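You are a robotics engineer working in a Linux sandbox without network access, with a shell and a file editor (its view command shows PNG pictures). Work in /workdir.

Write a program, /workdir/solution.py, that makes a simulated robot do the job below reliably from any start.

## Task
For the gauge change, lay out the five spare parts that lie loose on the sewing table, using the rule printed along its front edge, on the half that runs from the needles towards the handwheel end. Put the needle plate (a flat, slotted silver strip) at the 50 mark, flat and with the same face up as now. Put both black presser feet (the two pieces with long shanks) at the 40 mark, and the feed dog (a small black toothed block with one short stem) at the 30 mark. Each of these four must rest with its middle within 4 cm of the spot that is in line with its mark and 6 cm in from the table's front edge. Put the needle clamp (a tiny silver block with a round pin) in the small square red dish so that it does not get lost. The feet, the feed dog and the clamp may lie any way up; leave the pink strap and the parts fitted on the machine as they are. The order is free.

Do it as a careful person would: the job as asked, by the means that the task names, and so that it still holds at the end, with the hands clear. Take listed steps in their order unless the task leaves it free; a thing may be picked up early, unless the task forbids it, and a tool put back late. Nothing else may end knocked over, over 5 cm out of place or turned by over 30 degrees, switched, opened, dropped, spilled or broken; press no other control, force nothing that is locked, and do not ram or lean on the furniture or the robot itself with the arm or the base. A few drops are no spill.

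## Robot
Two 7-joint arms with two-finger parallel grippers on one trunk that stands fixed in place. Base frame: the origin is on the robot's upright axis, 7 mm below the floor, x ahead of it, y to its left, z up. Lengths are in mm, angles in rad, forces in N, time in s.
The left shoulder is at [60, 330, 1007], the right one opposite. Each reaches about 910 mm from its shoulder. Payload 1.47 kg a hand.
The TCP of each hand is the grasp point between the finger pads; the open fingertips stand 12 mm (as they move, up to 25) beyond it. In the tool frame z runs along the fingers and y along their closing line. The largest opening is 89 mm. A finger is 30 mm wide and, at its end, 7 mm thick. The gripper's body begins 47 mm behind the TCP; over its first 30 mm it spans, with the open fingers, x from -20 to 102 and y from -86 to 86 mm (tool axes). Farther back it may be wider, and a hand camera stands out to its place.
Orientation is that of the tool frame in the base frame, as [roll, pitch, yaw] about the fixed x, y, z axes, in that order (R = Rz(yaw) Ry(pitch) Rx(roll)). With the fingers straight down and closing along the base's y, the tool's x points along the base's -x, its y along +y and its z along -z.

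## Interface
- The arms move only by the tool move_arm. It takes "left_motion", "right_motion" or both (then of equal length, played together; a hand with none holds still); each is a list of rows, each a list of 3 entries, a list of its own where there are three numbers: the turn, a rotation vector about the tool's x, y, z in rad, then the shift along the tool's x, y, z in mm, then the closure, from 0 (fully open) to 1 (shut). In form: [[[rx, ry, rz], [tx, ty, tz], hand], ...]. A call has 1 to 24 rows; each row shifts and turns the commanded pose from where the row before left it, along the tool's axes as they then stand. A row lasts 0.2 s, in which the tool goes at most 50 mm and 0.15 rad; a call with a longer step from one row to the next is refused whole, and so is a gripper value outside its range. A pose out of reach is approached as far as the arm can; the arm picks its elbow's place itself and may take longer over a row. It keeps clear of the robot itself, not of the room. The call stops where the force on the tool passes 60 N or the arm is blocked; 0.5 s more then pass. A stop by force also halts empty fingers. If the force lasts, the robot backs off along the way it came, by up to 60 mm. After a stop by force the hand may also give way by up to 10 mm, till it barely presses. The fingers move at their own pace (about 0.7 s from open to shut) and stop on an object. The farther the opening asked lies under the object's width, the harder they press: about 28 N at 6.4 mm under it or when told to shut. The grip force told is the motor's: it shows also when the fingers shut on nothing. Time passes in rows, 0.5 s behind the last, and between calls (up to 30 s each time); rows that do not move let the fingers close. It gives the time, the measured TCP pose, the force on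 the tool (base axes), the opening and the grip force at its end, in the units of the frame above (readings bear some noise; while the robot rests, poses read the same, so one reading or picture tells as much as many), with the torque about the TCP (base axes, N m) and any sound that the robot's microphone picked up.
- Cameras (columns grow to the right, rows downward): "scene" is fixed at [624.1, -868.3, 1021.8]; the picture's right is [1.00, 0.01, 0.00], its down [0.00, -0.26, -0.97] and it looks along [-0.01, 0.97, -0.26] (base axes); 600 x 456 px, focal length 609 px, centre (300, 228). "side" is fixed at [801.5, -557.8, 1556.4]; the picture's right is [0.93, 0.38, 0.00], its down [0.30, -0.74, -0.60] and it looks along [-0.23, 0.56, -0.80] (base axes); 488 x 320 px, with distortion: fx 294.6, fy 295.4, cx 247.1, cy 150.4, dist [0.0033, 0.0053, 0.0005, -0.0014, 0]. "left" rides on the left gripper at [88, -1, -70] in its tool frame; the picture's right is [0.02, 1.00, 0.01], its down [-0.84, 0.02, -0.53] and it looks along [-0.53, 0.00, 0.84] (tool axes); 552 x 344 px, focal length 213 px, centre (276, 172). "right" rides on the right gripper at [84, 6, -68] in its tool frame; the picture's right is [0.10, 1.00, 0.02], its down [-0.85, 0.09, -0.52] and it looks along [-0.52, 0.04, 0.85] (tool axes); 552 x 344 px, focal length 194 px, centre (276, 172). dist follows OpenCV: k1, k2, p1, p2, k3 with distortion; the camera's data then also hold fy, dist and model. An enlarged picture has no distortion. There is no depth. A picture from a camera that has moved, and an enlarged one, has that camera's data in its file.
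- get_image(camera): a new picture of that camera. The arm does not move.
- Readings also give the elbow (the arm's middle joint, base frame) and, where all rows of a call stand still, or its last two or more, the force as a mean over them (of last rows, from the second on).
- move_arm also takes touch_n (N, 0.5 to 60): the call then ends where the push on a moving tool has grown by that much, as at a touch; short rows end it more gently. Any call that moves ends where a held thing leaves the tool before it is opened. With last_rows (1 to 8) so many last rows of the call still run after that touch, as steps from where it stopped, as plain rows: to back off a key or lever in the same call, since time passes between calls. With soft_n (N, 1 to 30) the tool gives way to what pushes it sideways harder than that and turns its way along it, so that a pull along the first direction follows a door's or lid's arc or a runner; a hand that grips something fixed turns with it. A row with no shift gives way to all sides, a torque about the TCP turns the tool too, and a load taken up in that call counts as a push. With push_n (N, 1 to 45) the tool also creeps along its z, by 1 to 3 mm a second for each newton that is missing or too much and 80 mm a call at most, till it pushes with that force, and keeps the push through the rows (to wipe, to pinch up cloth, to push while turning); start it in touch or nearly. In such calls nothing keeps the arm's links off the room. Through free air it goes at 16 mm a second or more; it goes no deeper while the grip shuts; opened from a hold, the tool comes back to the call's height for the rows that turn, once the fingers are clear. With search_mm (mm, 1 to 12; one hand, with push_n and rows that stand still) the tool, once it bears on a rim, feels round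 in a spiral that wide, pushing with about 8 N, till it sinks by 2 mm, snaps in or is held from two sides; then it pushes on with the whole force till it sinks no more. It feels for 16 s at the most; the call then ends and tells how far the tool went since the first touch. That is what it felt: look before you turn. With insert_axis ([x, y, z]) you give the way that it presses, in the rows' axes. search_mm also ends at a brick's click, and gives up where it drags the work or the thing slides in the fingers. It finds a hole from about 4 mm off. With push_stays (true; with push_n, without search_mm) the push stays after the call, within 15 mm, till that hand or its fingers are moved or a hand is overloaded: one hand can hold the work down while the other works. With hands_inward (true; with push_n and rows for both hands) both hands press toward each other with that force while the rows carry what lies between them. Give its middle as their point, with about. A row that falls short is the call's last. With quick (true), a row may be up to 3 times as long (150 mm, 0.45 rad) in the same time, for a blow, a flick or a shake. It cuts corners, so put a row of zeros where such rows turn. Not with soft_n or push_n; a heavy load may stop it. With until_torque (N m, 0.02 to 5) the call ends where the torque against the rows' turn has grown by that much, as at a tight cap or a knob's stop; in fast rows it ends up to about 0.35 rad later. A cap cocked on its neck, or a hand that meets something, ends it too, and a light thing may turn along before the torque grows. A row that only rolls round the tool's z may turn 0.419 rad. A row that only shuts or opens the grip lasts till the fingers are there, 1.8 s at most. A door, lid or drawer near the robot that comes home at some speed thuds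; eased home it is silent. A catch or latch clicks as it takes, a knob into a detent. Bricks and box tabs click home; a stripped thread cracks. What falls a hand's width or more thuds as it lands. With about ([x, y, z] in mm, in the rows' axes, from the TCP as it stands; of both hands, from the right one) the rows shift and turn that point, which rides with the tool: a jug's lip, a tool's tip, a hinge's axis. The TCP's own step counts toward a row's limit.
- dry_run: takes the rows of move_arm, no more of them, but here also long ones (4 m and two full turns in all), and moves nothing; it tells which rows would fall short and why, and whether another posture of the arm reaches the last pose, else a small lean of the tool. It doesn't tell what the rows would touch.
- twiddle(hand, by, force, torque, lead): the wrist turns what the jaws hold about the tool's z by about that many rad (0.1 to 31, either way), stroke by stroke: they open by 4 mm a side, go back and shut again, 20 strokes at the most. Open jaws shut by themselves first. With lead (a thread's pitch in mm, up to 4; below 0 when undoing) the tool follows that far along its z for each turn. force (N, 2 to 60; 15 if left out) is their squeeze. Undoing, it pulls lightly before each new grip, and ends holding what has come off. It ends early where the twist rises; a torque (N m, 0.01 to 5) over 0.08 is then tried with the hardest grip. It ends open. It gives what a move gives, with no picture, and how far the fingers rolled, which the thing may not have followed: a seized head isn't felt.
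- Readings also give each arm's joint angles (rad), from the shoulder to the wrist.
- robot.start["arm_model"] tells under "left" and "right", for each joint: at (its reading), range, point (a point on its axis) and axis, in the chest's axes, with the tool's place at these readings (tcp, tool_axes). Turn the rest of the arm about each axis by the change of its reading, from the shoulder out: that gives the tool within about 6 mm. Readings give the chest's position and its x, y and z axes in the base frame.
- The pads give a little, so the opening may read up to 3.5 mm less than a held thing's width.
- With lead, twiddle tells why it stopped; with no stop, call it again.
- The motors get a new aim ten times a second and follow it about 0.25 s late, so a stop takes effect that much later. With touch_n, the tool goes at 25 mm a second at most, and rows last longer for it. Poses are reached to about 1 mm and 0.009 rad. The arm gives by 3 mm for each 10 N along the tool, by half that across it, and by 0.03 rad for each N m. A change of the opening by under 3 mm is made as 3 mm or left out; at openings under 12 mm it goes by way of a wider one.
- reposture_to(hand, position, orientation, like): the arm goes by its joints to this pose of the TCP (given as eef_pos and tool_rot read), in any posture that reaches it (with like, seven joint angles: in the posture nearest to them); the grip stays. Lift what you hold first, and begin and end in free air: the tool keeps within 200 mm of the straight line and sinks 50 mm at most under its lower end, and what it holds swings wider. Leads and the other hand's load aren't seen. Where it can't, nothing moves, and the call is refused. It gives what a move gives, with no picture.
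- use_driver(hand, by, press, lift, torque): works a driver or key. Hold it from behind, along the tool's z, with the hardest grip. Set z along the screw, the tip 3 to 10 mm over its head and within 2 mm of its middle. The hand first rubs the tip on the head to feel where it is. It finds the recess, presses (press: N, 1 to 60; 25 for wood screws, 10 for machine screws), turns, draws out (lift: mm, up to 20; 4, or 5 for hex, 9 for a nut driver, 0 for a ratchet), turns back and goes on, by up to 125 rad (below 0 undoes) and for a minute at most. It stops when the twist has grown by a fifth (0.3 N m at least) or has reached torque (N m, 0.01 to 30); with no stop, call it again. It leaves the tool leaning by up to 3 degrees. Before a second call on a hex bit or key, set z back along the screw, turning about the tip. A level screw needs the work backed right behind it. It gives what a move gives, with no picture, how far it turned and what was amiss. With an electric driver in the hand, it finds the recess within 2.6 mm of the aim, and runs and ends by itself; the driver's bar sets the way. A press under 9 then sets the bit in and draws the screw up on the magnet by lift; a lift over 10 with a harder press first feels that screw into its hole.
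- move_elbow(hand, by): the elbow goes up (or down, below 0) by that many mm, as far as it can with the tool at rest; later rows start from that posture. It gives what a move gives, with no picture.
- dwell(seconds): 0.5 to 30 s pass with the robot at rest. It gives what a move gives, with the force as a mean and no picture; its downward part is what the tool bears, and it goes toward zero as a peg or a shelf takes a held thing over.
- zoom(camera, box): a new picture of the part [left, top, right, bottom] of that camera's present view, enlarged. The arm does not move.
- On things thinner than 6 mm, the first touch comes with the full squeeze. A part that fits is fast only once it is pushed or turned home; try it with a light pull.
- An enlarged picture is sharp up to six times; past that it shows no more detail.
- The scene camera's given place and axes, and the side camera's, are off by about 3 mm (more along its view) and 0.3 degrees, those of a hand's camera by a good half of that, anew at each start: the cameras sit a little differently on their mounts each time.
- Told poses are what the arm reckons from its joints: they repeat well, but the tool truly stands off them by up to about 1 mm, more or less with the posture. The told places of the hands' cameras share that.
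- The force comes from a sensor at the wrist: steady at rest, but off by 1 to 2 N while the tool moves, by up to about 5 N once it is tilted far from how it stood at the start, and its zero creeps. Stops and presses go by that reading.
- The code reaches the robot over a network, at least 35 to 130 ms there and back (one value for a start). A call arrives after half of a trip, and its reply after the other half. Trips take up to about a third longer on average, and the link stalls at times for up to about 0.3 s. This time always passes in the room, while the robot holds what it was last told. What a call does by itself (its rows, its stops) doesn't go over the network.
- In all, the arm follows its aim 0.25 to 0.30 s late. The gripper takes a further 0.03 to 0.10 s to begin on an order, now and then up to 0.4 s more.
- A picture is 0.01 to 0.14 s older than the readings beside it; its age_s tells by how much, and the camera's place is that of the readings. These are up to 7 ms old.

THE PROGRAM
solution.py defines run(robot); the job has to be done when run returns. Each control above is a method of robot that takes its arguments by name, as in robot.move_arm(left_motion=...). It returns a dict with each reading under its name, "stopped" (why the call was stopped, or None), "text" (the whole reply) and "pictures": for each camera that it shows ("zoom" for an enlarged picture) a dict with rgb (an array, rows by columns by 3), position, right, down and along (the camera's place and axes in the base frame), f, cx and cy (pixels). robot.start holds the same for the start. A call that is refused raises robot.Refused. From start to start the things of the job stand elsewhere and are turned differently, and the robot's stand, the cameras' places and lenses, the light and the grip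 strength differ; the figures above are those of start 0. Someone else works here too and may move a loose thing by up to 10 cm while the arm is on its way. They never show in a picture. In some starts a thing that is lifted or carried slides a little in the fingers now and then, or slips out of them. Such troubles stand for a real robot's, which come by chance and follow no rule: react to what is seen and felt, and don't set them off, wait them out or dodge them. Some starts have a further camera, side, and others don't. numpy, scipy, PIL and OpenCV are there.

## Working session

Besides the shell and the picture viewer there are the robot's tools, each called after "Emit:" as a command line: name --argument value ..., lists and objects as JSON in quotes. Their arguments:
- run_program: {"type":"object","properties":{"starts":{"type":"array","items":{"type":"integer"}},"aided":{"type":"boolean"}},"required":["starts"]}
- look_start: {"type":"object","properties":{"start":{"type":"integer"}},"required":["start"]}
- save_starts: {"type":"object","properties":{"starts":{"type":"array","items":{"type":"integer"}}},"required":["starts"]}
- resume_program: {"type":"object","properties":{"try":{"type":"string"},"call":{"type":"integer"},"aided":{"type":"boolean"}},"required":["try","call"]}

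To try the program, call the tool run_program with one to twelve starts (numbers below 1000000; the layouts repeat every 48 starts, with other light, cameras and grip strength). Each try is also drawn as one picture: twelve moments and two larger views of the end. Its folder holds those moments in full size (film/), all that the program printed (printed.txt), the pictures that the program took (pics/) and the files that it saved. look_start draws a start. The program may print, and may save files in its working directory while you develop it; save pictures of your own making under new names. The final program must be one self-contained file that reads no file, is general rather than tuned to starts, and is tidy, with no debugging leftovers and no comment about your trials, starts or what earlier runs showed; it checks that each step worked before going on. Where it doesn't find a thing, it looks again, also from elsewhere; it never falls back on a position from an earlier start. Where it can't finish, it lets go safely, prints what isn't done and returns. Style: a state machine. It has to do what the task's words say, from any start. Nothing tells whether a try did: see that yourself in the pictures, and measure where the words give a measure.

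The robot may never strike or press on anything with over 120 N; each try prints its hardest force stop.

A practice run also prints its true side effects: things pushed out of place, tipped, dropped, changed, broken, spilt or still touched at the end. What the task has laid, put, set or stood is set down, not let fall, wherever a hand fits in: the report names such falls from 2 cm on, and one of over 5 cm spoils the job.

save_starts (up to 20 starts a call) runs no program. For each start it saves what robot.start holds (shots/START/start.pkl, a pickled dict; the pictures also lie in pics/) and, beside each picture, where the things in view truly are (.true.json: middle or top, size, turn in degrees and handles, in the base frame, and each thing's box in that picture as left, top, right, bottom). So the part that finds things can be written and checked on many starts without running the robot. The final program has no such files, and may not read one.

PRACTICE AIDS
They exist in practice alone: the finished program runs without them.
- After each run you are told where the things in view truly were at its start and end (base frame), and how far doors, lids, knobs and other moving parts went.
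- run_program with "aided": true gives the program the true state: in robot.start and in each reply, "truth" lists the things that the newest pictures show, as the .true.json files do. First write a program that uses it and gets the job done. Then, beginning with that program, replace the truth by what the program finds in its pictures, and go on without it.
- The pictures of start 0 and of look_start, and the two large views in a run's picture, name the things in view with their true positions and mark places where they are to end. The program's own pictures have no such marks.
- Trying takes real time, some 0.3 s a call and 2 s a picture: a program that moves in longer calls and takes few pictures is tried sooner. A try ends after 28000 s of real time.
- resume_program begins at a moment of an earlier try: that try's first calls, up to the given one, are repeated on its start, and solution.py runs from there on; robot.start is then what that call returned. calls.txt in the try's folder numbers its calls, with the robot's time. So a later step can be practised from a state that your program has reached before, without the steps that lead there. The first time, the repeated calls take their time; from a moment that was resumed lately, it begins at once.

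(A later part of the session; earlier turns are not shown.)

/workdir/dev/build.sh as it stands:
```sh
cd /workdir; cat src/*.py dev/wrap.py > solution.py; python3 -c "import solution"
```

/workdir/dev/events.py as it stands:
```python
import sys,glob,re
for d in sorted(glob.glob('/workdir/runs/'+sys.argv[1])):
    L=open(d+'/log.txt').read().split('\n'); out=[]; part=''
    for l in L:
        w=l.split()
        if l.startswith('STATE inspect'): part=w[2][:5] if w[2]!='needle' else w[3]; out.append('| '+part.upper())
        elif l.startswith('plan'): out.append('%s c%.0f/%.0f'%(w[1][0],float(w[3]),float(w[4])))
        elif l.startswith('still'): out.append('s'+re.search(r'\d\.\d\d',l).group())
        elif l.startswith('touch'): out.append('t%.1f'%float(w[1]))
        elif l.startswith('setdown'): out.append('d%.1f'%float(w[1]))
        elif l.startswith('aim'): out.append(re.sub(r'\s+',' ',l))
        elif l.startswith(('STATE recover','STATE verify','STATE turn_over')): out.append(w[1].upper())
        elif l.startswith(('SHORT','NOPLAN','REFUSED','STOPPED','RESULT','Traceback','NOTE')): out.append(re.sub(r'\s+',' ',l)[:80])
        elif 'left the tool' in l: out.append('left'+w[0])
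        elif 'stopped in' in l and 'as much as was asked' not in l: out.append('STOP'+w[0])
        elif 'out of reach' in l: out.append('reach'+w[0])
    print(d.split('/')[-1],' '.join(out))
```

View /tmp/m.png

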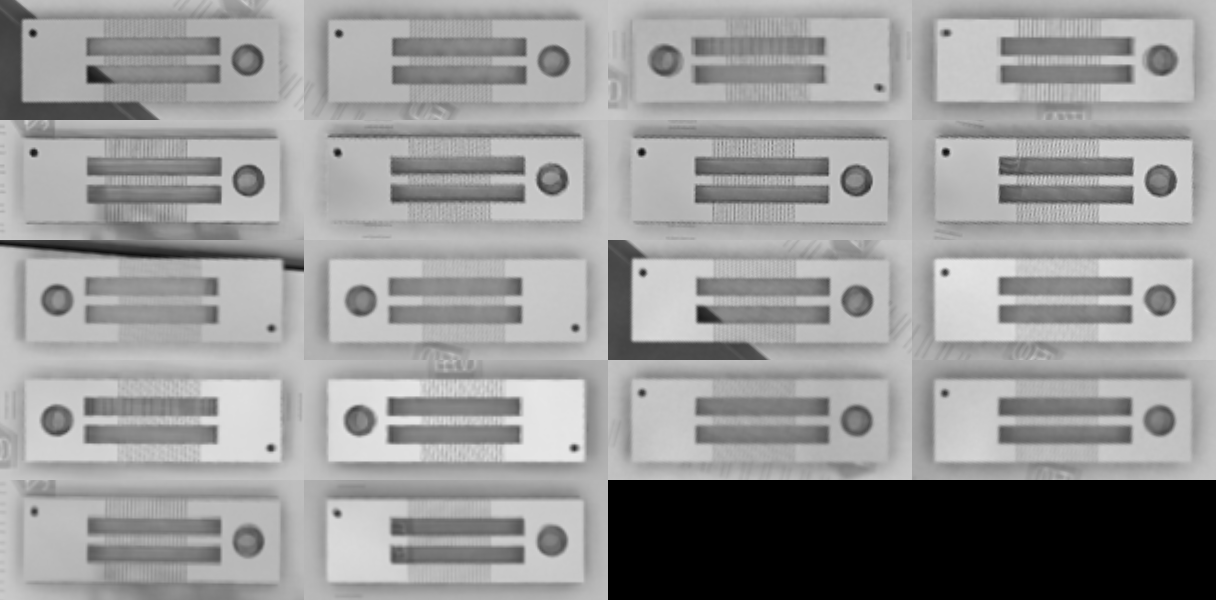

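Emit:
run_program --starts '[49,55,62,68]' --aided true

```text
start 49: the program ran to its end; ended at 863 s after 425 calls; force stops 0; side effects: none; picture: runs/019_start49/film.png
truly, at the start (base frame, mm): three eighths needle plate middle [676.0, -131.0, 771.0], turned -128.0 degrees; 50 cm mark of the table rule top [637.0, -418.0, 769.0], turned -93.0 degrees; three eighths outer presser foot middle [703.0, -61.0, 778.0], turned -92.0 degrees; 40 cm mark of the table rule top [643.0, -315.0, 769.0], turned -93.0 degrees; three eighths inner presser foot middle [682.0, -59.0, 785.0], turned -95.0 degrees; three eighths feed dog middle [677.0, 14.0, 774.0], turned -86.0 degrees; 30 cm mark of the table rule top [649.0, -213.0, 769.0], turned -93.0 degrees; three eighths needle clamp middle [710.0, 46.0, 773.0], turned -27.0 degrees; screw dish top [706.0, 488.0, 774.0], turned -82.0 degrees; left tension knob middle [762.0, 113.0, 884.0], turned to 0.0 degrees (shut -120.0, open 120.0); right tension knob middle [760.0, 76.0, 892.0], turned to 0.0 degrees (shut -120.0, open 120.0); thread take-up link middle [779.0, 61.0, 962.0], turned to 0.0 degrees (shut 0.0, open 52.0); three eighths presser foot sole middle [677.0, -59.0, 783.0], turned to 27.0 degrees (shut -4.0, open 27.0); denim strap middle [664.0, 117.0, 689.0], its own corners [[409.0, 224.0, 539.0], [382.0, 156.0, 539.0], [981.0, 45.0, 771.0], [988.0, 118.0, 771.0]], 81% lying open; bobbin winder lever middle [798.0, -279.0, 1002.0], turned to 0.0 degrees (shut 0.0, open 25.0); winder spindle middle [803.0, -253.0, 1000.0], turned to 0.0 degrees (shut 0.0, open 360.0)
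truly, at the end (base frame, mm): three eighths needle plate middle [638.0, -418.0, 771.0], turned -129.0 degrees; 50 cm mark of the table rule top [637.0, -418.0, 769.0], turned -93.0 degrees; three eighths outer presser foot middle [649.0, -341.0, 788.0], turned -112.0 degrees; 40 cm mark of the table rule top [643.0, -315.0, 769.0], turned -93.0 degrees; three eighths inner presser foot middle [685.0, -178.0, 776.0], turned -111.0 degrees; three eighths feed dog middle [656.0, -155.0, 774.0], turned -100.0 degrees; 30 cm mark of the table rule top [649.0, -213.0, 769.0], turned -93.0 degrees; three eighths needle clamp middle [699.0, 483.0, 777.0], turned 14.0 degrees; screw dish top [706.0, 488.0, 774.0], turned -82.0 degrees; three eighths presser foot sole middle [630.0, -331.0, 772.0], turned to 27.0 degrees (shut -4.0, open 27.0); screw dish middle [706.0, 488.0, 777.0], turned -82.0 degrees; handwheel middle [797.0, -356.0, 933.0], turned to 0.0 degrees (shut 0.0, open 360.0); reverse lever middle [750.0, -308.0, 840.0], turned to -0.0 degrees (shut 0.0, open 24.0); speed knob middle [783.0, -487.0, 794.0], turned to 0.0 degrees (shut -70.0, open 70.0); power switch middle [784.0, -554.0, 810.0], turned to -13.0 degrees (shut -13.0, open 13.0); bobbin winder lever middle [798.0, -279.0, 1002.0], turned to 0.0 degrees (shut 0.0, open 25.0)
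truly, parts that move: left tension knob turns from -120 (shut) to 120 (open) degrees: 0 at the start, 0 to 0 on the way, 0 at the end; right tension knob turns from -120 (shut) to 120 (open) degrees: 0 at the start, 0 to 0 on the way, 0 at the end; thread take-up link turns from 0 (shut) to 52 (open) degrees: 0 at the start, 0 to 0 on the way, 0 at the end; three eighths presser foot sole turns from -4 (shut) to 27 (open) degrees: 27 at the start, 26.6 to 27 on the way, 27 at the end; bobbin winder lever turns from 0 (shut) to 25 (open) degrees: 0 at the start, 0 to 0 on the way, 0 at the end; winder spindle turns from 0 (shut) to 360 (open) degrees: 0 at the start, 0 to 0 on the way, 0 at the end; stitch length dial turns from -192 (shut) to 135 (open) degrees: 0 at the start, 0 to 0 on the way, 0 at the end; reverse lever turns from 0 (shut) to 24 (open) degrees: -0 at the start, -0 to -0 on the way, -0 at the end
The needle plate didn't arrive (slipped); taking it up again.
The outer presser foot didn't arrive (slipped); taking it up again.
The feed dog didn't arrive (slipped); taking it up again.
The needle clamp didn't arrive (slipped); taking it up again.
Not done: inner presser foot, feed dog

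start 55: the program ran to its end; ended at 557 s after 270 calls; force stops 0; side effects: none; picture: runs/019_start55/film.png
truly, at the start (base frame, mm): three eighths needle plate middle [641.0, -45.0, 823.0], turned -163.0 degrees; 50 cm mark of the table rule top [677.0, -346.0, 821.0], turned -84.0 degrees; three eighths outer presser foot middle [686.0, 35.0, 830.0], turned -83.0 degrees; 40 cm mark of the table rule top [666.0, -239.0, 821.0], turned -84.0 degrees; three eighths inner presser foot middle [664.0, 34.0, 838.0], turned -86.0 degrees; three eighths feed dog middle [646.0, 109.0, 826.0], turned -77.0 degrees; 30 cm mark of the table rule top [655.0, -132.0, 821.0], turned -84.0 degrees; three eighths needle clamp middle [675.0, 148.0, 825.0], turned -18.0 degrees; screw dish top [595.0, 579.0, 825.0], turned -74.0 degrees; left tension knob middle [718.0, 226.0, 942.0], turned to 0.0 degrees (shut -120.0, open 120.0); right tension knob middle [722.0, 188.0, 951.0], turned to 0.0 degrees (shut -120.0, open 120.0); thread take-up link middle [745.0, 175.0, 1023.0], turned to 0.0 degrees (shut 0.0, open 52.0); stitch key middle [737.0, 137.0, 966.0], slid to -0.0 (shut 0.0, open 3.0); lamp key middle [739.0, 115.0, 966.0], slid to -0.0 (shut 0.0, open 3.0); three eighths presser foot sole middle [659.0, 34.0, 836.0], turned to 27.0 degrees (shut -4.0, open 27.0); quarter inch needle clamp middle [775.0, 206.0, 894.0], turned -84.0 degrees
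truly, at the end (base frame, mm): three eighths needle plate middle [679.0, -347.0, 823.0], turned -163.0 degrees; 50 cm mark of the table rule top [677.0, -346.0, 821.0], turned -84.0 degrees; three eighths outer presser foot middle [672.0, -250.0, 830.0], turned -65.0 degrees; 40 cm mark of the table rule top [666.0, -239.0, 821.0], turned -84.0 degrees; three eighths inner presser foot middle [665.0, -213.0, 830.0], turned -163.0 degrees; three eighths feed dog middle [656.0, -129.0, 826.0], turned -92.0 degrees; 30 cm mark of the table rule top [655.0, -132.0, 821.0], turned -84.0 degrees; three eighths needle clamp middle [596.0, 577.0, 829.0], turned -17.0 degrees; screw dish top [595.0, 579.0, 825.0], turned -74.0 degrees; screw dish middle [595.0, 579.0, 828.0], turned -74.0 degrees; three eighths presser foot sole middle [647.0, -259.0, 836.0], turned to 26.7 degrees (shut -4.0, open 27.0); left tension knob middle [718.0, 226.0, 942.0], turned to 0.0 degrees (shut -120.0, open 120.0); right tension knob middle [722.0, 188.0, 951.0], turned to 0.0 degrees (shut -120.0, open 120.0)
truly, parts that move: left tension knob turns from -120 (shut) to 120 (open) degrees: 0 at the start, 0 to 0 on the way, 0 at the end; right tension knob turns from -120 (shut) to 120 (open) degrees: 0 at the start, 0 to 0 on the way, 0 at the end; thread take-up link turns from 0 (shut) to 52 (open) degrees: 0 at the start, 0 to 0 on the way, 0 at the end; stitch key slides from 0 (shut) to 3 (open) mm: -0 at the start, -0 to -0 on the way, -0 at the end; lamp key slides from 0 (shut) to 3 (open) mm: -0 at the start, -0 to -0 on the way, -0 at the end; three eighths presser foot sole turns from -4 (shut) to 27 (open) degrees: 27 at the start, 26.6 to 27 on the way, 26.7 at the end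; stitch length dial turns from -192 (shut) to 135 (open) degrees: 0 at the start, 0 to 0 on the way, 0 at the end; reverse lever turns from 0 (shut) to 24 (open) degrees: -0 at the start, -0 to -0 on the way, -0 at the end
The needle plate didn't arrive (slipped); taking it up again.
The outer presser foot didn't arrive (slipped); taking it up again.
The inner presser foot didn't arrive (slipped); taking it up again.
The feed dog didn't arrive (slipped); taking it up again.
The needle clamp didn't arrive (slipped); taking it up again.
All five parts are laid out.

start 62: the program ran to its end; ended at 567 s after 272 calls; force stops 0; side effects: outer wide on the floor; outer wide was dropped, not set down; picture: runs/019_start62/film.png
truly, at the start (base frame, mm): three eighths needle plate middle [678.0, 16.0, 713.0], turned -95.0 degrees; 50 cm mark of the table rule top [723.0, -272.0, 712.0], turned -84.0 degrees; three eighths outer presser foot middle [727.0, 62.0, 719.0], turned -82.0 degrees; 40 cm mark of the table rule top [712.0, -178.0, 712.0], turned -84.0 degrees; three eighths inner presser foot middle [707.0, 61.0, 726.0], turned -85.0 degrees; three eighths feed dog middle [691.0, 127.0, 716.0], turned -77.0 degrees; 30 cm mark of the table rule top [701.0, -84.0, 712.0], turned -84.0 degrees; three eighths needle clamp middle [716.0, 161.0, 715.0], turned -18.0 degrees; screw dish top [806.0, 402.0, 716.0], turned 140.0 degrees; left tension knob middle [753.0, 230.0, 818.0], turned to 0.0 degrees (shut -120.0, open 120.0); right tension knob middle [757.0, 196.0, 825.0], turned to 0.0 degrees (shut -120.0, open 120.0); thread take-up link middle [777.0, 186.0, 889.0], turned to 0.0 degrees (shut 0.0, open 52.0); stitch key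 middle [770.0, 152.0, 839.0], slid to -0.0 (shut 0.0, open 3.0); lamp key middle [773.0, 133.0, 839.0], slid to -0.0 (shut 0.0, open 3.0); three eighths presser foot sole middle [703.0, 61.0, 725.0], turned to 27.0 degrees (shut -4.0, open 27.0); quarter inch needle clamp middle [803.0, 213.0, 776.0], turned -84.0 degrees
truly, at the end (base frame, mm): three eighths needle plate middle [725.0, -271.0, 713.0], turned -95.0 degrees; 50 cm mark of the table rule top [723.0, -272.0, 712.0], turned -84.0 degrees; three eighths outer presser foot middle [598.0, 80.0, 3.0], turned 28.0 degrees; 40 cm mark of the table rule top [712.0, -178.0, 712.0], turned -84.0 degrees; three eighths inner presser foot middle [716.0, -198.0, 719.0], turned -171.0 degrees; three eighths feed dog middle [690.0, -61.0, 716.0], turned -110.0 degrees; 30 cm mark of the table rule top [701.0, -84.0, 712.0], turned -84.0 degrees; three eighths needle clamp middle [810.0, 401.0, 719.0], turned 2.0 degrees; screw dish top [806.0, 402.0, 716.0], turned 141.0 degrees; left tension knob middle [753.0, 230.0, 818.0], turned to 0.0 degrees (shut -120.0, open 120.0); screw dish middle [806.0, 402.0, 719.0], turned 141.0 degrees; right tension knob middle [757.0, 196.0, 825.0], turned to 0.0 degrees (shut -120.0, open 120.0)
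truly, parts that move: left tension knob turns from -120 (shut) to 120 (open) degrees: 0 at the start, 0 to 0 on the way, 0 at the end; right tension knob turns from -120 (shut) to 120 (open) degrees: 0 at the start, 0 to 0 on the way, 0 at the end; thread take-up link turns from 0 (shut) to 52 (open) degrees: 0 at the start, 0 to 0 on the way, 0 at the end; stitch key slides from 0 (shut) to 3 (open) mm: -0 at the start, -0 to -0 on the way, -0 at the end; lamp key slides from 0 (shut) to 3 (open) mm: -0 at the start, -0 to -0 on the way, -0 at the end; three eighths presser foot sole turns from -4 (shut) to 27 (open) degrees: 27 at the start, 26.3 to 27 on the way, 27 at the end; bobbin winder lever turns from 0 (shut) to 25 (open) degrees: 0 at the start, 0 to 0 on the way, 0 at the end; stitch length dial turns from -192 (shut) to 135 (open) degrees: 0 at the start, 0 to 0 on the way, 0 at the end
The outer presser foot didn't arrive (slipped); taking it up again.
The inner presser foot didn't arrive (slipped); taking it up again.
The feed dog didn't arrive (slipped); taking it up again.
The needle clamp didn't arrive (slipped); taking it up again.
Not done: outer presser foot

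start 68: the program ran to its end; ended at 504 s after 239 calls; force stops 0; side effects: none; picture: runs/019_start68/film.png
truly, at the start (base frame, mm): three eighths needle plate middle [612.0, -47.0, 729.0], turned 171.0 degrees; 50 cm mark of the table rule top [614.0, -342.0, 728.0], turned -94.0 degrees; three eighths outer presser foot middle [680.0, -10.0, 736.0], turned -93.0 degrees; 40 cm mark of the table rule top [621.0, -247.0, 728.0], turned -94.0 degrees; three eighths inner presser foot middle [661.0, -8.0, 743.0], turned -96.0 degrees; three eighths feed dog middle [657.0, 61.0, 732.0], turned -87.0 degrees; 30 cm mark of the table rule top [628.0, -151.0, 728.0], turned -94.0 degrees; three eighths needle clamp middle [688.0, 90.0, 731.0], turned -28.0 degrees; screw dish top [846.0, 387.0, 732.0], turned 45.0 degrees; bobbin winder lever middle [766.0, -215.0, 945.0], turned to 0.0 degrees (shut 0.0, open 25.0); winder spindle middle [771.0, -190.0, 943.0], turned to 0.0 degrees (shut 0.0, open 360.0); handwheel middle [764.0, -287.0, 881.0], turned to 0.0 degrees (shut 0.0, open 360.0); reverse lever middle [721.0, -241.0, 794.0], turned to -0.0 degrees (shut 0.0, open 24.0); stitch length dial middle [711.0, -150.0, 777.0], turned to 0.0 degrees (shut -192.0, open 135.0); speed knob middle [749.0, -409.0, 751.0], turned to 0.0 degrees (shut -70.0, open 70.0); three eighths presser foot sole middle [656.0, -7.0, 741.0], turned to 27.0 degrees (shut -4.0, open 27.0)
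truly, at the end (base frame, mm): three eighths needle plate middle [615.0, -342.0, 729.0], turned 170.0 degrees; 50 cm mark of the table rule top [614.0, -342.0, 728.0], turned -94.0 degrees; three eighths outer presser foot middle [627.0, -267.0, 745.0], turned -89.0 degrees; 40 cm mark of the table rule top [621.0, -247.0, 728.0], turned -94.0 degrees; three eighths inner presser foot middle [623.0, -225.0, 736.0], turned -171.0 degrees; three eighths feed dog middle [615.0, -141.0, 732.0], turned 24.0 degrees; 30 cm mark of the table rule top [628.0, -151.0, 728.0], turned -94.0 degrees; three eighths needle clamp middle [848.0, 394.0, 735.0], turned -52.0 degrees; screw dish top [843.0, 390.0, 732.0], turned 45.0 degrees; three eighths presser foot sole middle [607.0, -266.0, 730.0], turned to 27.0 degrees (shut -4.0, open 27.0); power switch middle [750.0, -471.0, 766.0], turned to -13.0 degrees (shut -13.0, open 13.0); speed knob middle [749.0, -409.0, 751.0], turned to 0.0 degrees (shut -70.0, open 70.0); handwheel middle [764.0, -287.0, 881.0], turned to 0.0 degrees (shut 0.0, open 360.0); reverse lever middle [721.0, -241.0, 794.0], turned to -0.0 degrees (shut 0.0, open 24.0); bobbin winder lever middle [766.0, -215.0, 945.0], turned to 0.0 degrees (shut 0.0, open 25.0)
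truly, parts that move: bobbin winder lever turns from 0 (shut) to 25 (open) degrees: 0 at the start, 0 to 0 on the way, 0 at the end; winder spindle turns from 0 (shut) to 360 (open) degrees: 0 at the start, 0 to 0 on the way, 0 at the end; handwheel turns from 0 (shut) to 360 (open) degrees: 0 at the start, 0 to 0 on the way, 0 at the end; reverse lever turns from 0 (shut) to 24 (open) degrees: -0 at the start, -0 to -0 on the way, -0 at the end; stitch length dial turns from -192 (shut) to 135 (open) degrees: 0 at the start, 0 to 0 on the way, 0 at the end; speed knob turns from -70 (shut) to 70 (open) degrees: 0 at the start, 0 to 0 on the way, 0 at the end; three eighths presser foot sole turns from -4 (shut) to 27 (open) degrees: 27 at the start, 26.7 to 27 on the way, 27 at the end; power switch turns from -13 (shut) to 13 (open) degrees: -13 at the start, -13 to -13 on the way, -13 at the end
The outer presser foot didn't arrive (slipped); taking it up again.
The inner presser foot didn't arrive (slipped); taking it up again.
The feed dog didn't arrive (slipped); taking it up again.
The needle clamp didn't arrive (slipped); taking it up again.
All five parts are laid out.
```

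```bash
cd /workdir && sh dev/build.sh; python3 dev/events.py '019*' | sed 's/SHORT[^]]*][^]]*]/S/g'; sed -n '/STATE make_plan outer/,/STATE inspect inner/p' runs/019_start62/log.txt | grep -v 'pic\|metal\|scores' | cut -c1-150 | head -36
```

```text
019_start49 | PLATE r c0/0 s0.70 t-1.9 left#30 RECOVER | PLATE r c0/0 s0.74 t-2.1 d-2.1 | OUTER r c1/1 s0.87 t-1.4 NOTE dropped RECOVER | OUTER r c0/0 s0.89 t-2.0 d-0.9 | INNER s1.21 s1.24 r c0/0 s0.83 t-2.2 d-1.3 | INNER s1.22 s1.21 s1.24 s1.11 r c0/0 s0.83 t-1.8 d-0.6 | INNER s1.08 s1.10 s1.12 s1.12 r c0/0 s0.78 t-1.9 d-1.1 | FEED r c1/1 s1.03 t-0.7 NOTE dropped RECOVER | FEED r c0/0 s1.06 t9.4 | FEED r c1/1 s1.01 t10.1 | FEED r c3/3 s1.02 t9.5 | FEED r c4/4 s0.77 t10.4 | FEED r c4/4 s1.01 t10.4 | FEED r c5/5 s1.09 t10.5 | FEED r c6/6 s0.82 t9.4 | FEED r c6/6 s0.99 t8.5 | CLAMP s1.17 l c5/5 s0.42 t-0.8 NOTE dropped RECOVER | CLAMP s1.15 NOTE dish faked l c10/10 s0.69 t-3.6 aim [ 56.3 -37.8] l c10/10 aim [-0.6 0.4] d-0.9 VERIFY RESULT BAD plate 1 outer 27 inner 143 dog 58 clamp 9 calls 425
019_start55 | PLATE r c0/0 s0.74 t2.4 left#41 RECOVER | PLATE r c0/0 s0.74 t2.2 d2.5 | OUTER r c1/1 s0.94 t2.9 NOTE dropped RECOVER | OUTER r c2/2 s0.83 t3.8 left#95 d4.8 | INNER r c1/1 s0.89 t2.7 NOTE dropped RECOVER | INNER r c0/0 s1.01 t2.2 d3.2 | FEED l c1/1 s1.06 t3.7 NOTE dropped RECOVER | FEED r c0/0 s0.98 t2.7 d2.2 | CLAMP l c4/4 s0.44 t3.9 NOTE dropped RECOVER | CLAMP NOTE dish faked l c10/10 s0.53 t1.3 aim [ 58. -34.] l c10/10 aim [-1.3 1.5] d4.6 VERIFY RESULT OK plate 2 outer 13 inner 26 dog 3 clamp 2 calls 270
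019_start62 | PLATE r c0/0 s0.73 t1.8 d1.7 | OUTER r c1/1 s1.08 t2.7 left#64 NOTE dropped RECOVER | OUTER | INNER r c1/1 s1.04 t2.4 NOTE dropped RECOVER | INNER r c0/0 s1.06 t1.9 d2.4 s0.07 | OUTER r c0/0 s1.19 t7.7 | OUTER s0.00 | OUTER | FEED l c2/2 s1.05 t1.0 NOTE dropped RECOVER | FEED l c1/1 s1.01 t0.7 d0.8 | CLAMP l c7/7 s0.50 t0.8 NOTE dropped RECOVER | CLAMP NOTE dish faked l c12/12 s0.43 t-1.7 aim [57.1 52.9] l c12/12 aim [-1.6 -2.1] d0.9 VERIFY RESULT BAD plate 2 outer 282 inner 20 dog 25 clamp 4 calls 272
019_start68 | PLATE r c0/0 s0.65 t0.4 d0.2 | OUTER r c1/1 s0.93 t1.0 left#51 NOTE dropped RECOVER | OUTER r c0/0 s0.91 t0.6 d1.4 | INNER r c0/0 s1.02 t0.3 NOTE dropped RECOVER | INNER r c0/0 s1.00 t0.6 d1.4 | FEED l c2/2 s1.06 t1.6 NOTE dropped RECOVER | FEED l c0/0 s0.90 t0.4 d0.2 | CLAMP l c5/5 s0.39 t1.5 NOTE dropped RECOVER | CLAMP NOTE dish faked l c3/3 s0.44 t-3.8 aim [53.4 51.8] l c3/3 aim [0.4 1.2] d2.8 VERIFY RESULT OK plate 1 outer 21 inner 22 dog 16 clamp 6 calls 239
STATE make_plan outer presser foot
plan right cost 1.12 1.12 turn 90.00 yaw 365.68 355.68 lean [15.9  1.6] [16.  -1.2] w 38.36 50.36 to [396.6  -6. ] lift 26.22
STATE approach outer presser foot
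   #57 125s r 24  [672.9, 61.1, 780.5] F [0.2, 0.0, -0.5] g 50.00 0.00 j7 [ 0.3  1.   0.5 -2.1] el 1121 
   #58 127s r 4  [704.9, 62.6, 777.9] F [-0.3, -0.1, -0.1] g 50.00 0.00 j7 [ 0.3  1.2  0.5 -2.4] el 1083 
still outer presser foot 1.08
STATE grasp outer presser foot
   #60 131s r 21 {'touch_n': 2.5} [704.3, 63.7, 737.7] F [-0.1, -0.1, 0.5] g 50.00 0.40 j7 [ 0.4  1.2  0.5 -2.3] el 1061 stopped in row 16 (right hand
touch 2.68 1.79
   #61 132s r 3  [705.1, 63.9, 740.4] F [-0.1, 0.0, -0.1] g 50.00 0.10 j7 [ 0.4  1.2  0.5 -2.3] el 1062 
   #62 133s r 2  [705.0, 64.1, 740.2] F [0.1, -0.1, 0.0] g 36.00 0.00 j7 [ 0.4  1.2  0.5 -2.3] el 1063 
   #63 134s r 2  [705.0, 64.0, 740.3] F [0.0, -0.4, 0.1] g 33.70 1.10 j7 [ 0.4  1.2  0.5 -2.3] el 1063 
     TRUE outer presser foot [139.  41.   9.] -> [136.  41.   9.] yaw -72.00 tilt 76
   #64 136s r 2  [704.9, 64.1, 740.3] F [0.1, -0.2, 0.0] g 30.80 3.40 j7 [ 0.4  1.2  0.5 -2.3] el 1063 stopped in row 2 (right hand): the held thing l
   #65 137s r 2  [704.9, 64.1, 740.3] F [-0.1, -0.3, 0.0] g 30.80 14.80 j7 [ 0.4  1.2  0.5 -2.3] el 1063 
   #66 138s r 2  [704.9, 64.0, 740.4] F [0.1, -0.3, 0.1] g 30.80 26.80 j7 [ 0.4  1.2  0.5 -2.3] el 1063 
STATE carry outer presser foot
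     TRUE outer presser foot [136.  41.   9.] -> [138.  64.  19.] yaw -72.00 tilt 76
     TRUE inner presser foot [139.  20.  16.] -> [142.   7.   9.] yaw -73.00 tilt 100
   #67 142s r 13  [728.7, 65.7, 749.5] F [-0.1, -0.2, -0.3] g 30.80 26.90 j7 [ 0.4  1.4  0.5 -2.5] el 1021 
     TRUE outer presser foot [138.  64.  19.] -> [364.  12.  16.] yaw -81.00 tilt 76
   #68 146s r 20  [702.1, -163.5, 746.8] F [-0.4, -0.1, -0.6] g 30.80 26.90 j7 [-0.1  0.9  0.4 -2.3] el 1163 
     TRUE outer presser foot [364.  12.  16.] -> [365.  -2.  19.] yaw -80.00 tilt 26
   #69 148s r 2  [702.2, -163.3, 746.8] F [-0.5, -0.2, -0.5] g 38.80 0.00 j7 [-0.1  0.9  0.4 -2.3] el 1163 
   #70 148s r 2  [702.2, -163.3, 746.8] F [-0.4, -0.1, -0.4] g 38.80 0.00 j7 [-0.1  0.9  0.4 -2.3] el 1163 
NOTE dropped
STATE recover outer presser foot
   #71 150s r 2  [702.1, -163.3, 746.8] F [-0.5, -0.2, -0.4] g 45.60 0.10 j7 [-0.1  0.9  0.4 -2.3] el 1163 
   #72 152s r 6  [702.2, -163.4, 789.0] F [-0.2, -0.3, -0.6] g 45.60 0.00 j7 [-0.1  0.8  0.5 -2.4] el 1183 
STATE choose outer presser foot
STATE inspect outer presser foot
   #73 157s r 22  [656.2, -146.0, 819.2] F [0.0, -0.3, -0.3] g 88.70 0.00 j7 [ 0.2  0.5  0.1 -0.1] el 1237 
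   #75 158s r 5  [667.2, -239.1, 821.3] F [-0.6, 0.0, 0.1] g 88.70 0.10 j7 [ 0.1  0.5  0.1 -0.3] el 1243 
black [363.8 -16.2] [52.5 22.2] 990.50 770.50
found {'outer pr': [364.0, -16.0]}
STATE choose outer presser foot
```

```bash
cd /workdir && sed -n '/STATE make_plan outer/,/STATE inspect needle clamp/p' runs/019_start49/log.txt | grep 'TRUE\|^black\|^found\|^plan\|NOPLAN\|NOTE\|STATE insp' | cut -c1-140 | head -60
```

```text
plan right cost 0.56 0.56 turn 90.00 yaw 353.89 343.89 lean [ 8.  -0.9] [ 7.7 -2.2] w 40.64 52.64 to [426.1  -6. ] lift 27.89
     TRUE outer presser foot [145.  43.   6.] -> [148.  66.  17.] yaw -84.00 tilt 76
     TRUE inner presser foot [149.  21.  13.] -> [150.  19.   6.] yaw -86.00 tilt 101
     TRUE outer presser foot [148.  66.  17.] -> [321.  30.  15.] yaw -88.00 tilt 79
     TRUE outer presser foot [321.  30.  15.] -> [318.  12.  16.] yaw -85.00 tilt 27
NOTE dropped
STATE inspect outer presser foot
black [318.5  -5.2] [51.6 22.7] 1063.98 997.00
found {'outer pr': [318.0, -5.0]}
black [318.8  -3.6] [54.  21.9] 1096.16 1025.50
found {'outer pr': [319.0, -4.0]}
plan right cost 0.00 0.00 turn 90.00 yaw 349.96 339.96 lean [ 0. -0.] [0. 0.] w 35.58 47.58 to [426.1  -6. ] lift 28.47
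     TRUE outer presser foot [321.  13.  16.] -> [319. -12.  27.] yaw -90.00 tilt 27
     TRUE outer presser foot [319. -12.  27.] -> [432.  11.  23.] yaw -100.00 tilt 26
     TRUE outer presser foot [432.  11.  23.] -> [431.  10.  16.] yaw -101.00 tilt 26
found {}
black [427.8  -5.4] [55.7 22.3] 1015.96 993.25
found {'outer pr': [428.0, -5.0]}
STATE inspect inner presser foot
found {}
black [430.8  -3. ] [69.8 18.5] 1121.13 1102.75
found {'outer pr': [431.0, -3.0]}
black [427.3  -6. ] [59.2 21.2] 976.82 919.75
black [503.9  -4.6] [42.9  7.5] 103.73 64.25
found {'outer pr': [427.0, -6.0], 'needle p': [510.0, -0.0]}
black [81.1 12.8] [44.6 25.1] 815.70 728.25
black [151.2  17.9] [36.9 14.8] 511.22 489.25
black [13.  68.5] [25.9 16.7] 422.62 425.50
found {'feed dog': [81.0, 13.0], 'outer pr': [151.0, 18.0], 'inner pr': [13.0, 69.0], 'needle c': [43.0, 45.0]}
found {'needle c': [44.0, 44.0]}
black [-87.2  58.6] [57.   3.9] 119.34 114.25
found {'needle c': [44.0, 45.0]}
black [427.8  -5.5] [55.3 22.5] 1068.79 1010.50
found {'outer pr': [428.0, -5.0]}
plan right cost 0.00 0.00 turn 90.00 yaw 336.20 336.20 lean [ 0. -0.] [0. 0.] w 36.21 48.21 to [426.1  -6. ] lift 8.00
     TRUE outer presser foot [433.   9.  16.] -> [433.   9.  23.] yaw -105.00 tilt 27
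     TRUE outer presser foot [432.   9.  24.] -> [432.   9.  16.] yaw -105.00 tilt 27
black [428.4  -5.5] [56.1 21.9] 1008.76 977.75
found {'outer pr': [428.0, -5.0]}
STATE inspect inner presser foot
found {'needle c': [44.0, 44.0]}
black [75.9 12.5] [45.4 26. ] 825.78 785.00
black [148.3  18.1] [36.8 15.5] 507.86 343.00
found {'feed dog': [76.0, 13.0], 'inner pr': [148.0, 18.0], 'needle c': [44.0, 44.0]}
black [-87.1  58.1] [55.8  3.9] 132.07 128.25
found {'needle c': [45.0, 45.0]}
black [12.7 68.6] [26.  21.6] 551.32 556.50
black [81.1 14.7] [44.6 25.3] 848.83 736.50
black [151.1  19.6] [36.8 15.2] 535.95 499.25
found {'inner pr': [13.0, 69.0], 'feed dog': [81.0, 15.0], 'outer pr': [151.0, 20.0], 'needle c': [43.0, 46.0]}
found {'needle c': [44.0, 46.0]}
black [427.7  -6.1] [59.8 20.7] 989.79 938.00
black [504.2  -4.8] [42.9  9.2] 149.60 89.00
found {'outer pr': [428.0, -6.0], 'needle p': [510.0, -0.0]}
black [428.1  -5.8] [55.4 22.4] 1064.22 994.75
found {'outer pr': [428.0, -6.0]}
plan right cost 0.00 0.00 turn 90.00 yaw 333.57 333.57 lean [ 0. -0.] [0. 0.] w 36.08 48.08 to [426.1  -6. ] lift 8.00
     TRUE outer presser foot [434.   9.  16.] -> [434.   8.  22.] yaw -107.00 tilt 26
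     TRUE outer presser foot [432.   9.  22.] -> [431.   8.  16.] yaw -107.00 tilt 27
black [427.5  -6.2] [56.1 22.1] 1022.20 988.50
```

```bash
cd /workdir && awk '/STATE make_plan inner/{n++} n>=2' runs/019_start62/log.txt | grep -v 'metal\|scores' | cut -c1-150 | sed -n '2,72p' | grep -v 'STATE appr\|STATE choose'
```

```text
plan right cost 0.00 0.00 turn 90.00 yaw 340.25 280.25 lean [ 0. -0.] [0. 0.] w 16.38 28.38 to [400.6   0. ] lift 32.40
   #102 215s r 22  [703.9, -66.5, 777.0] F [-0.4, -0.2, 0.2] g 28.70 0.00 j7 [ 0.1  1.1  0.5 -2.2] el 1097 
  pic 28 approach right [267.1   4.1] (45, 45) eye [230.  -73.4 132.2]
still inner presser foot 1.06
STATE grasp inner presser foot
   #104 218s r 20 {'touch_n': 2.5} [704.7, -67.5, 736.9] F [-0.2, 0.0, 0.4] g 28.70 0.00 j7 [ 0.1  1.2  0.5 -2.2] el 1079 stopped in row 14 (right han
touch 1.92 1.79
   #105 219s r 3  [704.7, -66.4, 737.7] F [-0.4, 0.2, 0.0] g 28.70 0.00 j7 [ 0.1  1.2  0.5 -2.2] el 1078 
   #106 220s r 2  [704.7, -66.4, 737.7] F [-0.5, 0.1, 0.0] g 13.60 0.00 j7 [ 0.1  1.2  0.5 -2.2] el 1078 
   #107 222s r 2  [704.7, -66.4, 737.7] F [-0.5, 0.2, -0.1] g 12.10 28.10 j7 [ 0.1  1.2  0.5 -2.2] el 1078 
STATE carry inner presser foot
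     TRUE inner presser foot [267.   4.   9.] -> [268.   4.  17.] yaw -111.00 tilt 100
   #108 224s r 6  [704.6, -67.4, 745.3] F [-0.7, -0.2, -0.5] g 12.10 28.00 j7 [ 0.1  1.1  0.5 -2.2] el 1085 
     TRUE outer presser foot [365.  -2.  19.] -> [395. -18.  19.] yaw -111.00 tilt 26
     TRUE inner presser foot [268.   4.  17.] -> [400.  -1.  41.] yaw -170.00 tilt 100
   #109 227s r 13  [715.5, -200.0, 769.1] F [0.0, 0.2, -0.2] g 12.10 27.70 j7 [-0.   1.   0.3 -1.4] el 1136 
STATE set_down inner presser foot
     TRUE outer presser foot [395. -18.  19.] -> [387. -32.   9.] yaw -117.00 tilt 76
     TRUE inner presser foot [400.  -1.  41.] -> [399.   1.  10.] yaw -171.00 tilt 100
   #110 230s r 19 {'touch_n': 2.5} [715.7, -199.3, 737.6] F [-0.3, -0.1, 0.8] g 12.10 28.20 j7 [ 0.   1.   0.3 -1.4] el 1122 stopped in row 13 (right 
setdown 2.37
   #111 231s r 2  [715.7, -199.2, 737.6] F [-0.4, -0.2, 0.4] g 18.90 0.10 j7 [ 0.   1.   0.3 -1.4] el 1122 
   #112 233s r 6  [715.8, -199.1, 780.2] F [-0.4, -0.1, -0.2] g 18.90 0.00 j7 [-0.   0.9  0.3 -1.4] el 1142 
   #113 237s r 14  [662.8, -183.5, 819.9] F [-0.3, -0.2, -0.2] g 88.70 0.20 j7 [ 0.1  0.5  0.1 -0.2] el 1239 
  pic 29 look right [400.6   0. ] (80, 58) eye [352.2   3.1 199.5]
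   #115 238s r 5  [673.5, -276.0, 820.6] F [-0.2, 0.0, 0.1] g 88.70 0.00 j7 [-0.   0.5  0.1 -0.3] el 1241 
  pic 30 look right [400.6   0. ] (80, 58) eye [441.7   2.5 199.4]
black [381.1 -37.9] [54.8 16.9] 704.51 498.25
black [398.7   0.5] [38.9 12.7] 470.14 388.25
found {'outer pr': [381.0, -38.0], 'inner pr': [399.0, 0.0], 'needle p': [473.0, 1.0]}
still outer presser foot 0.07
STATE inspect outer presser foot
   #117 243s r 8  [629.1, -204.3, 822.1] F [-0.4, -0.1, 0.1] g 88.70 0.00 j7 [ 0.3  0.4 -0.1  0.4] el 1256 
  pic 31 look right [381.1 -37.9] (80, 58) eye [425.5 -32.5 200.3]
   #119 244s r 5  [615.5, -111.5, 823.5] F [-0.1, 0.0, 0.0] g 88.70 0.20 j7 [ 0.5  0.4 -0.1  0.6] el 1250 
  pic 32 look right [381.1 -37.9] (80, 58) eye [334.7 -34.4 200.1]
black [381.5 -37.6] [54.9 15.8] 678.01 511.00
black [398.3  -0.4] [38.6 15.8] 539.89 392.75
found {'outer pr': [381.0, -38.0], 'inner pr': [398.0, -0.0]}
STATE make_plan outer presser foot
plan right cost 0.28 0.28 turn 90.00 yaw 125.16 75.16 lean [ 2.3 -3.3] [-1.  -3.9] w 25.04 33.04 to [356.6  -6. ] lift 25.88
   #121 251s r 10  [673.0, -183.4, 777.5] F [-0.7, 0.2, 0.0] g 32.80 0.10 j7 [ 0.4  0.8 -0.3  1.1] el 1183 
  pic 33 approach right [381.5 -37.6] (45, 45) eye [451.1  -0.3 137.7]
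still outer presser foot 1.19
STATE grasp outer presser foot
     TRUE outer presser foot [387. -35.   9.] -> [376. -51.  20.] yaw -112.00 tilt 14
   #123 253s r 20 {'touch_n': 2.5} [673.9, -184.2, 743.6] F [-0.2, -0.2, 0.4] g 32.80 0.00 j7 [ 0.4  0.8 -0.2  1.1] el 1165 stopped in row 9 (right ha
   #124 255s r 14 {'touch_n': 2.5} [672.5, -183.2, 743.1] F [-0.8, -0.1, 0.8] g 32.80 0.60 j7 [ 0.5  0.8 -0.2  1.1] el 1167 stopped in row 3 (right ha
touch 7.68 1.79
   #125 256s r 2  [672.5, -183.1, 743.2] F [-0.9, -0.2, 0.6] g 32.80 0.20 j7 [ 0.5  0.8 -0.2  1.1] el 1167 
     TRUE outer presser foot [375. -52.  20.] -> [ 127.  -83. -706.] yaw 82.00 tilt 120
   #126 258s r 6  [672.4, -184.0, 785.4] F [-0.7, -0.1, 0.4] g 32.80 0.10 j7 [ 0.5  0.7 -0.3  1.1] el 1187 heard: thud
STATE inspect outer presser foot
     TRUE outer presser foot [ 127.  -83. -706.] -> [ 109.  -84. -707.] yaw 28.00 tilt 100
   #127 261s r 13  [627.1, -233.1, 819.8] F [-0.4, 0.1, 0.0] g 88.70 0.00 j7 [ 0.2  0.4 -0.   0.1] el 1259 
  pic 34 look right [381.5 -37.6] (80, 58) eye [424.4 -33.2 200.2]
   #129 262s r 5  [614.5, -140.1, 819.7] F [-0.3, 0.2, 0.1] g 88.70 0.00 j7 [ 0.3  0.4 -0.   0.2] el 1255 
  pic 35 look right [381.5 -37.6] (80, 58) eye [333.3 -34.3 199.4]
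black [398.4  -0.2] [39.  14.9] 538.50 397.50
found {'inner pr': [398.0, -0.0]}
still outer presser foot 0.00
   #131 266s r 3  [615.2, -139.5, 840.6] F [-0.5, 0.0, 0.1] g 88.70 0.00 j7 [ 0.3  0.4 -0.   0.2] el 1262 
  pic 36 look right [381.5 -37.6] (160, 110) eye [333.5 -33.6 220.4]
   #133 268s r 5  [626.6, -233.4, 838.7] F [-0.4, -0.3, 0.0] g 88.70 0.10 j7 [ 0.2  0.3 -0.   0.1] el 1266 
  pic 37 look right [381.5 -37.6] (160, 110) eye [424.5 -33.8 219.1]
black [398.6   0.1] [38.6 13.7] 488.56 363.00
found {'inner pr': [399.0, 0.0], 'needle p': [473.0, 1.0]}
```

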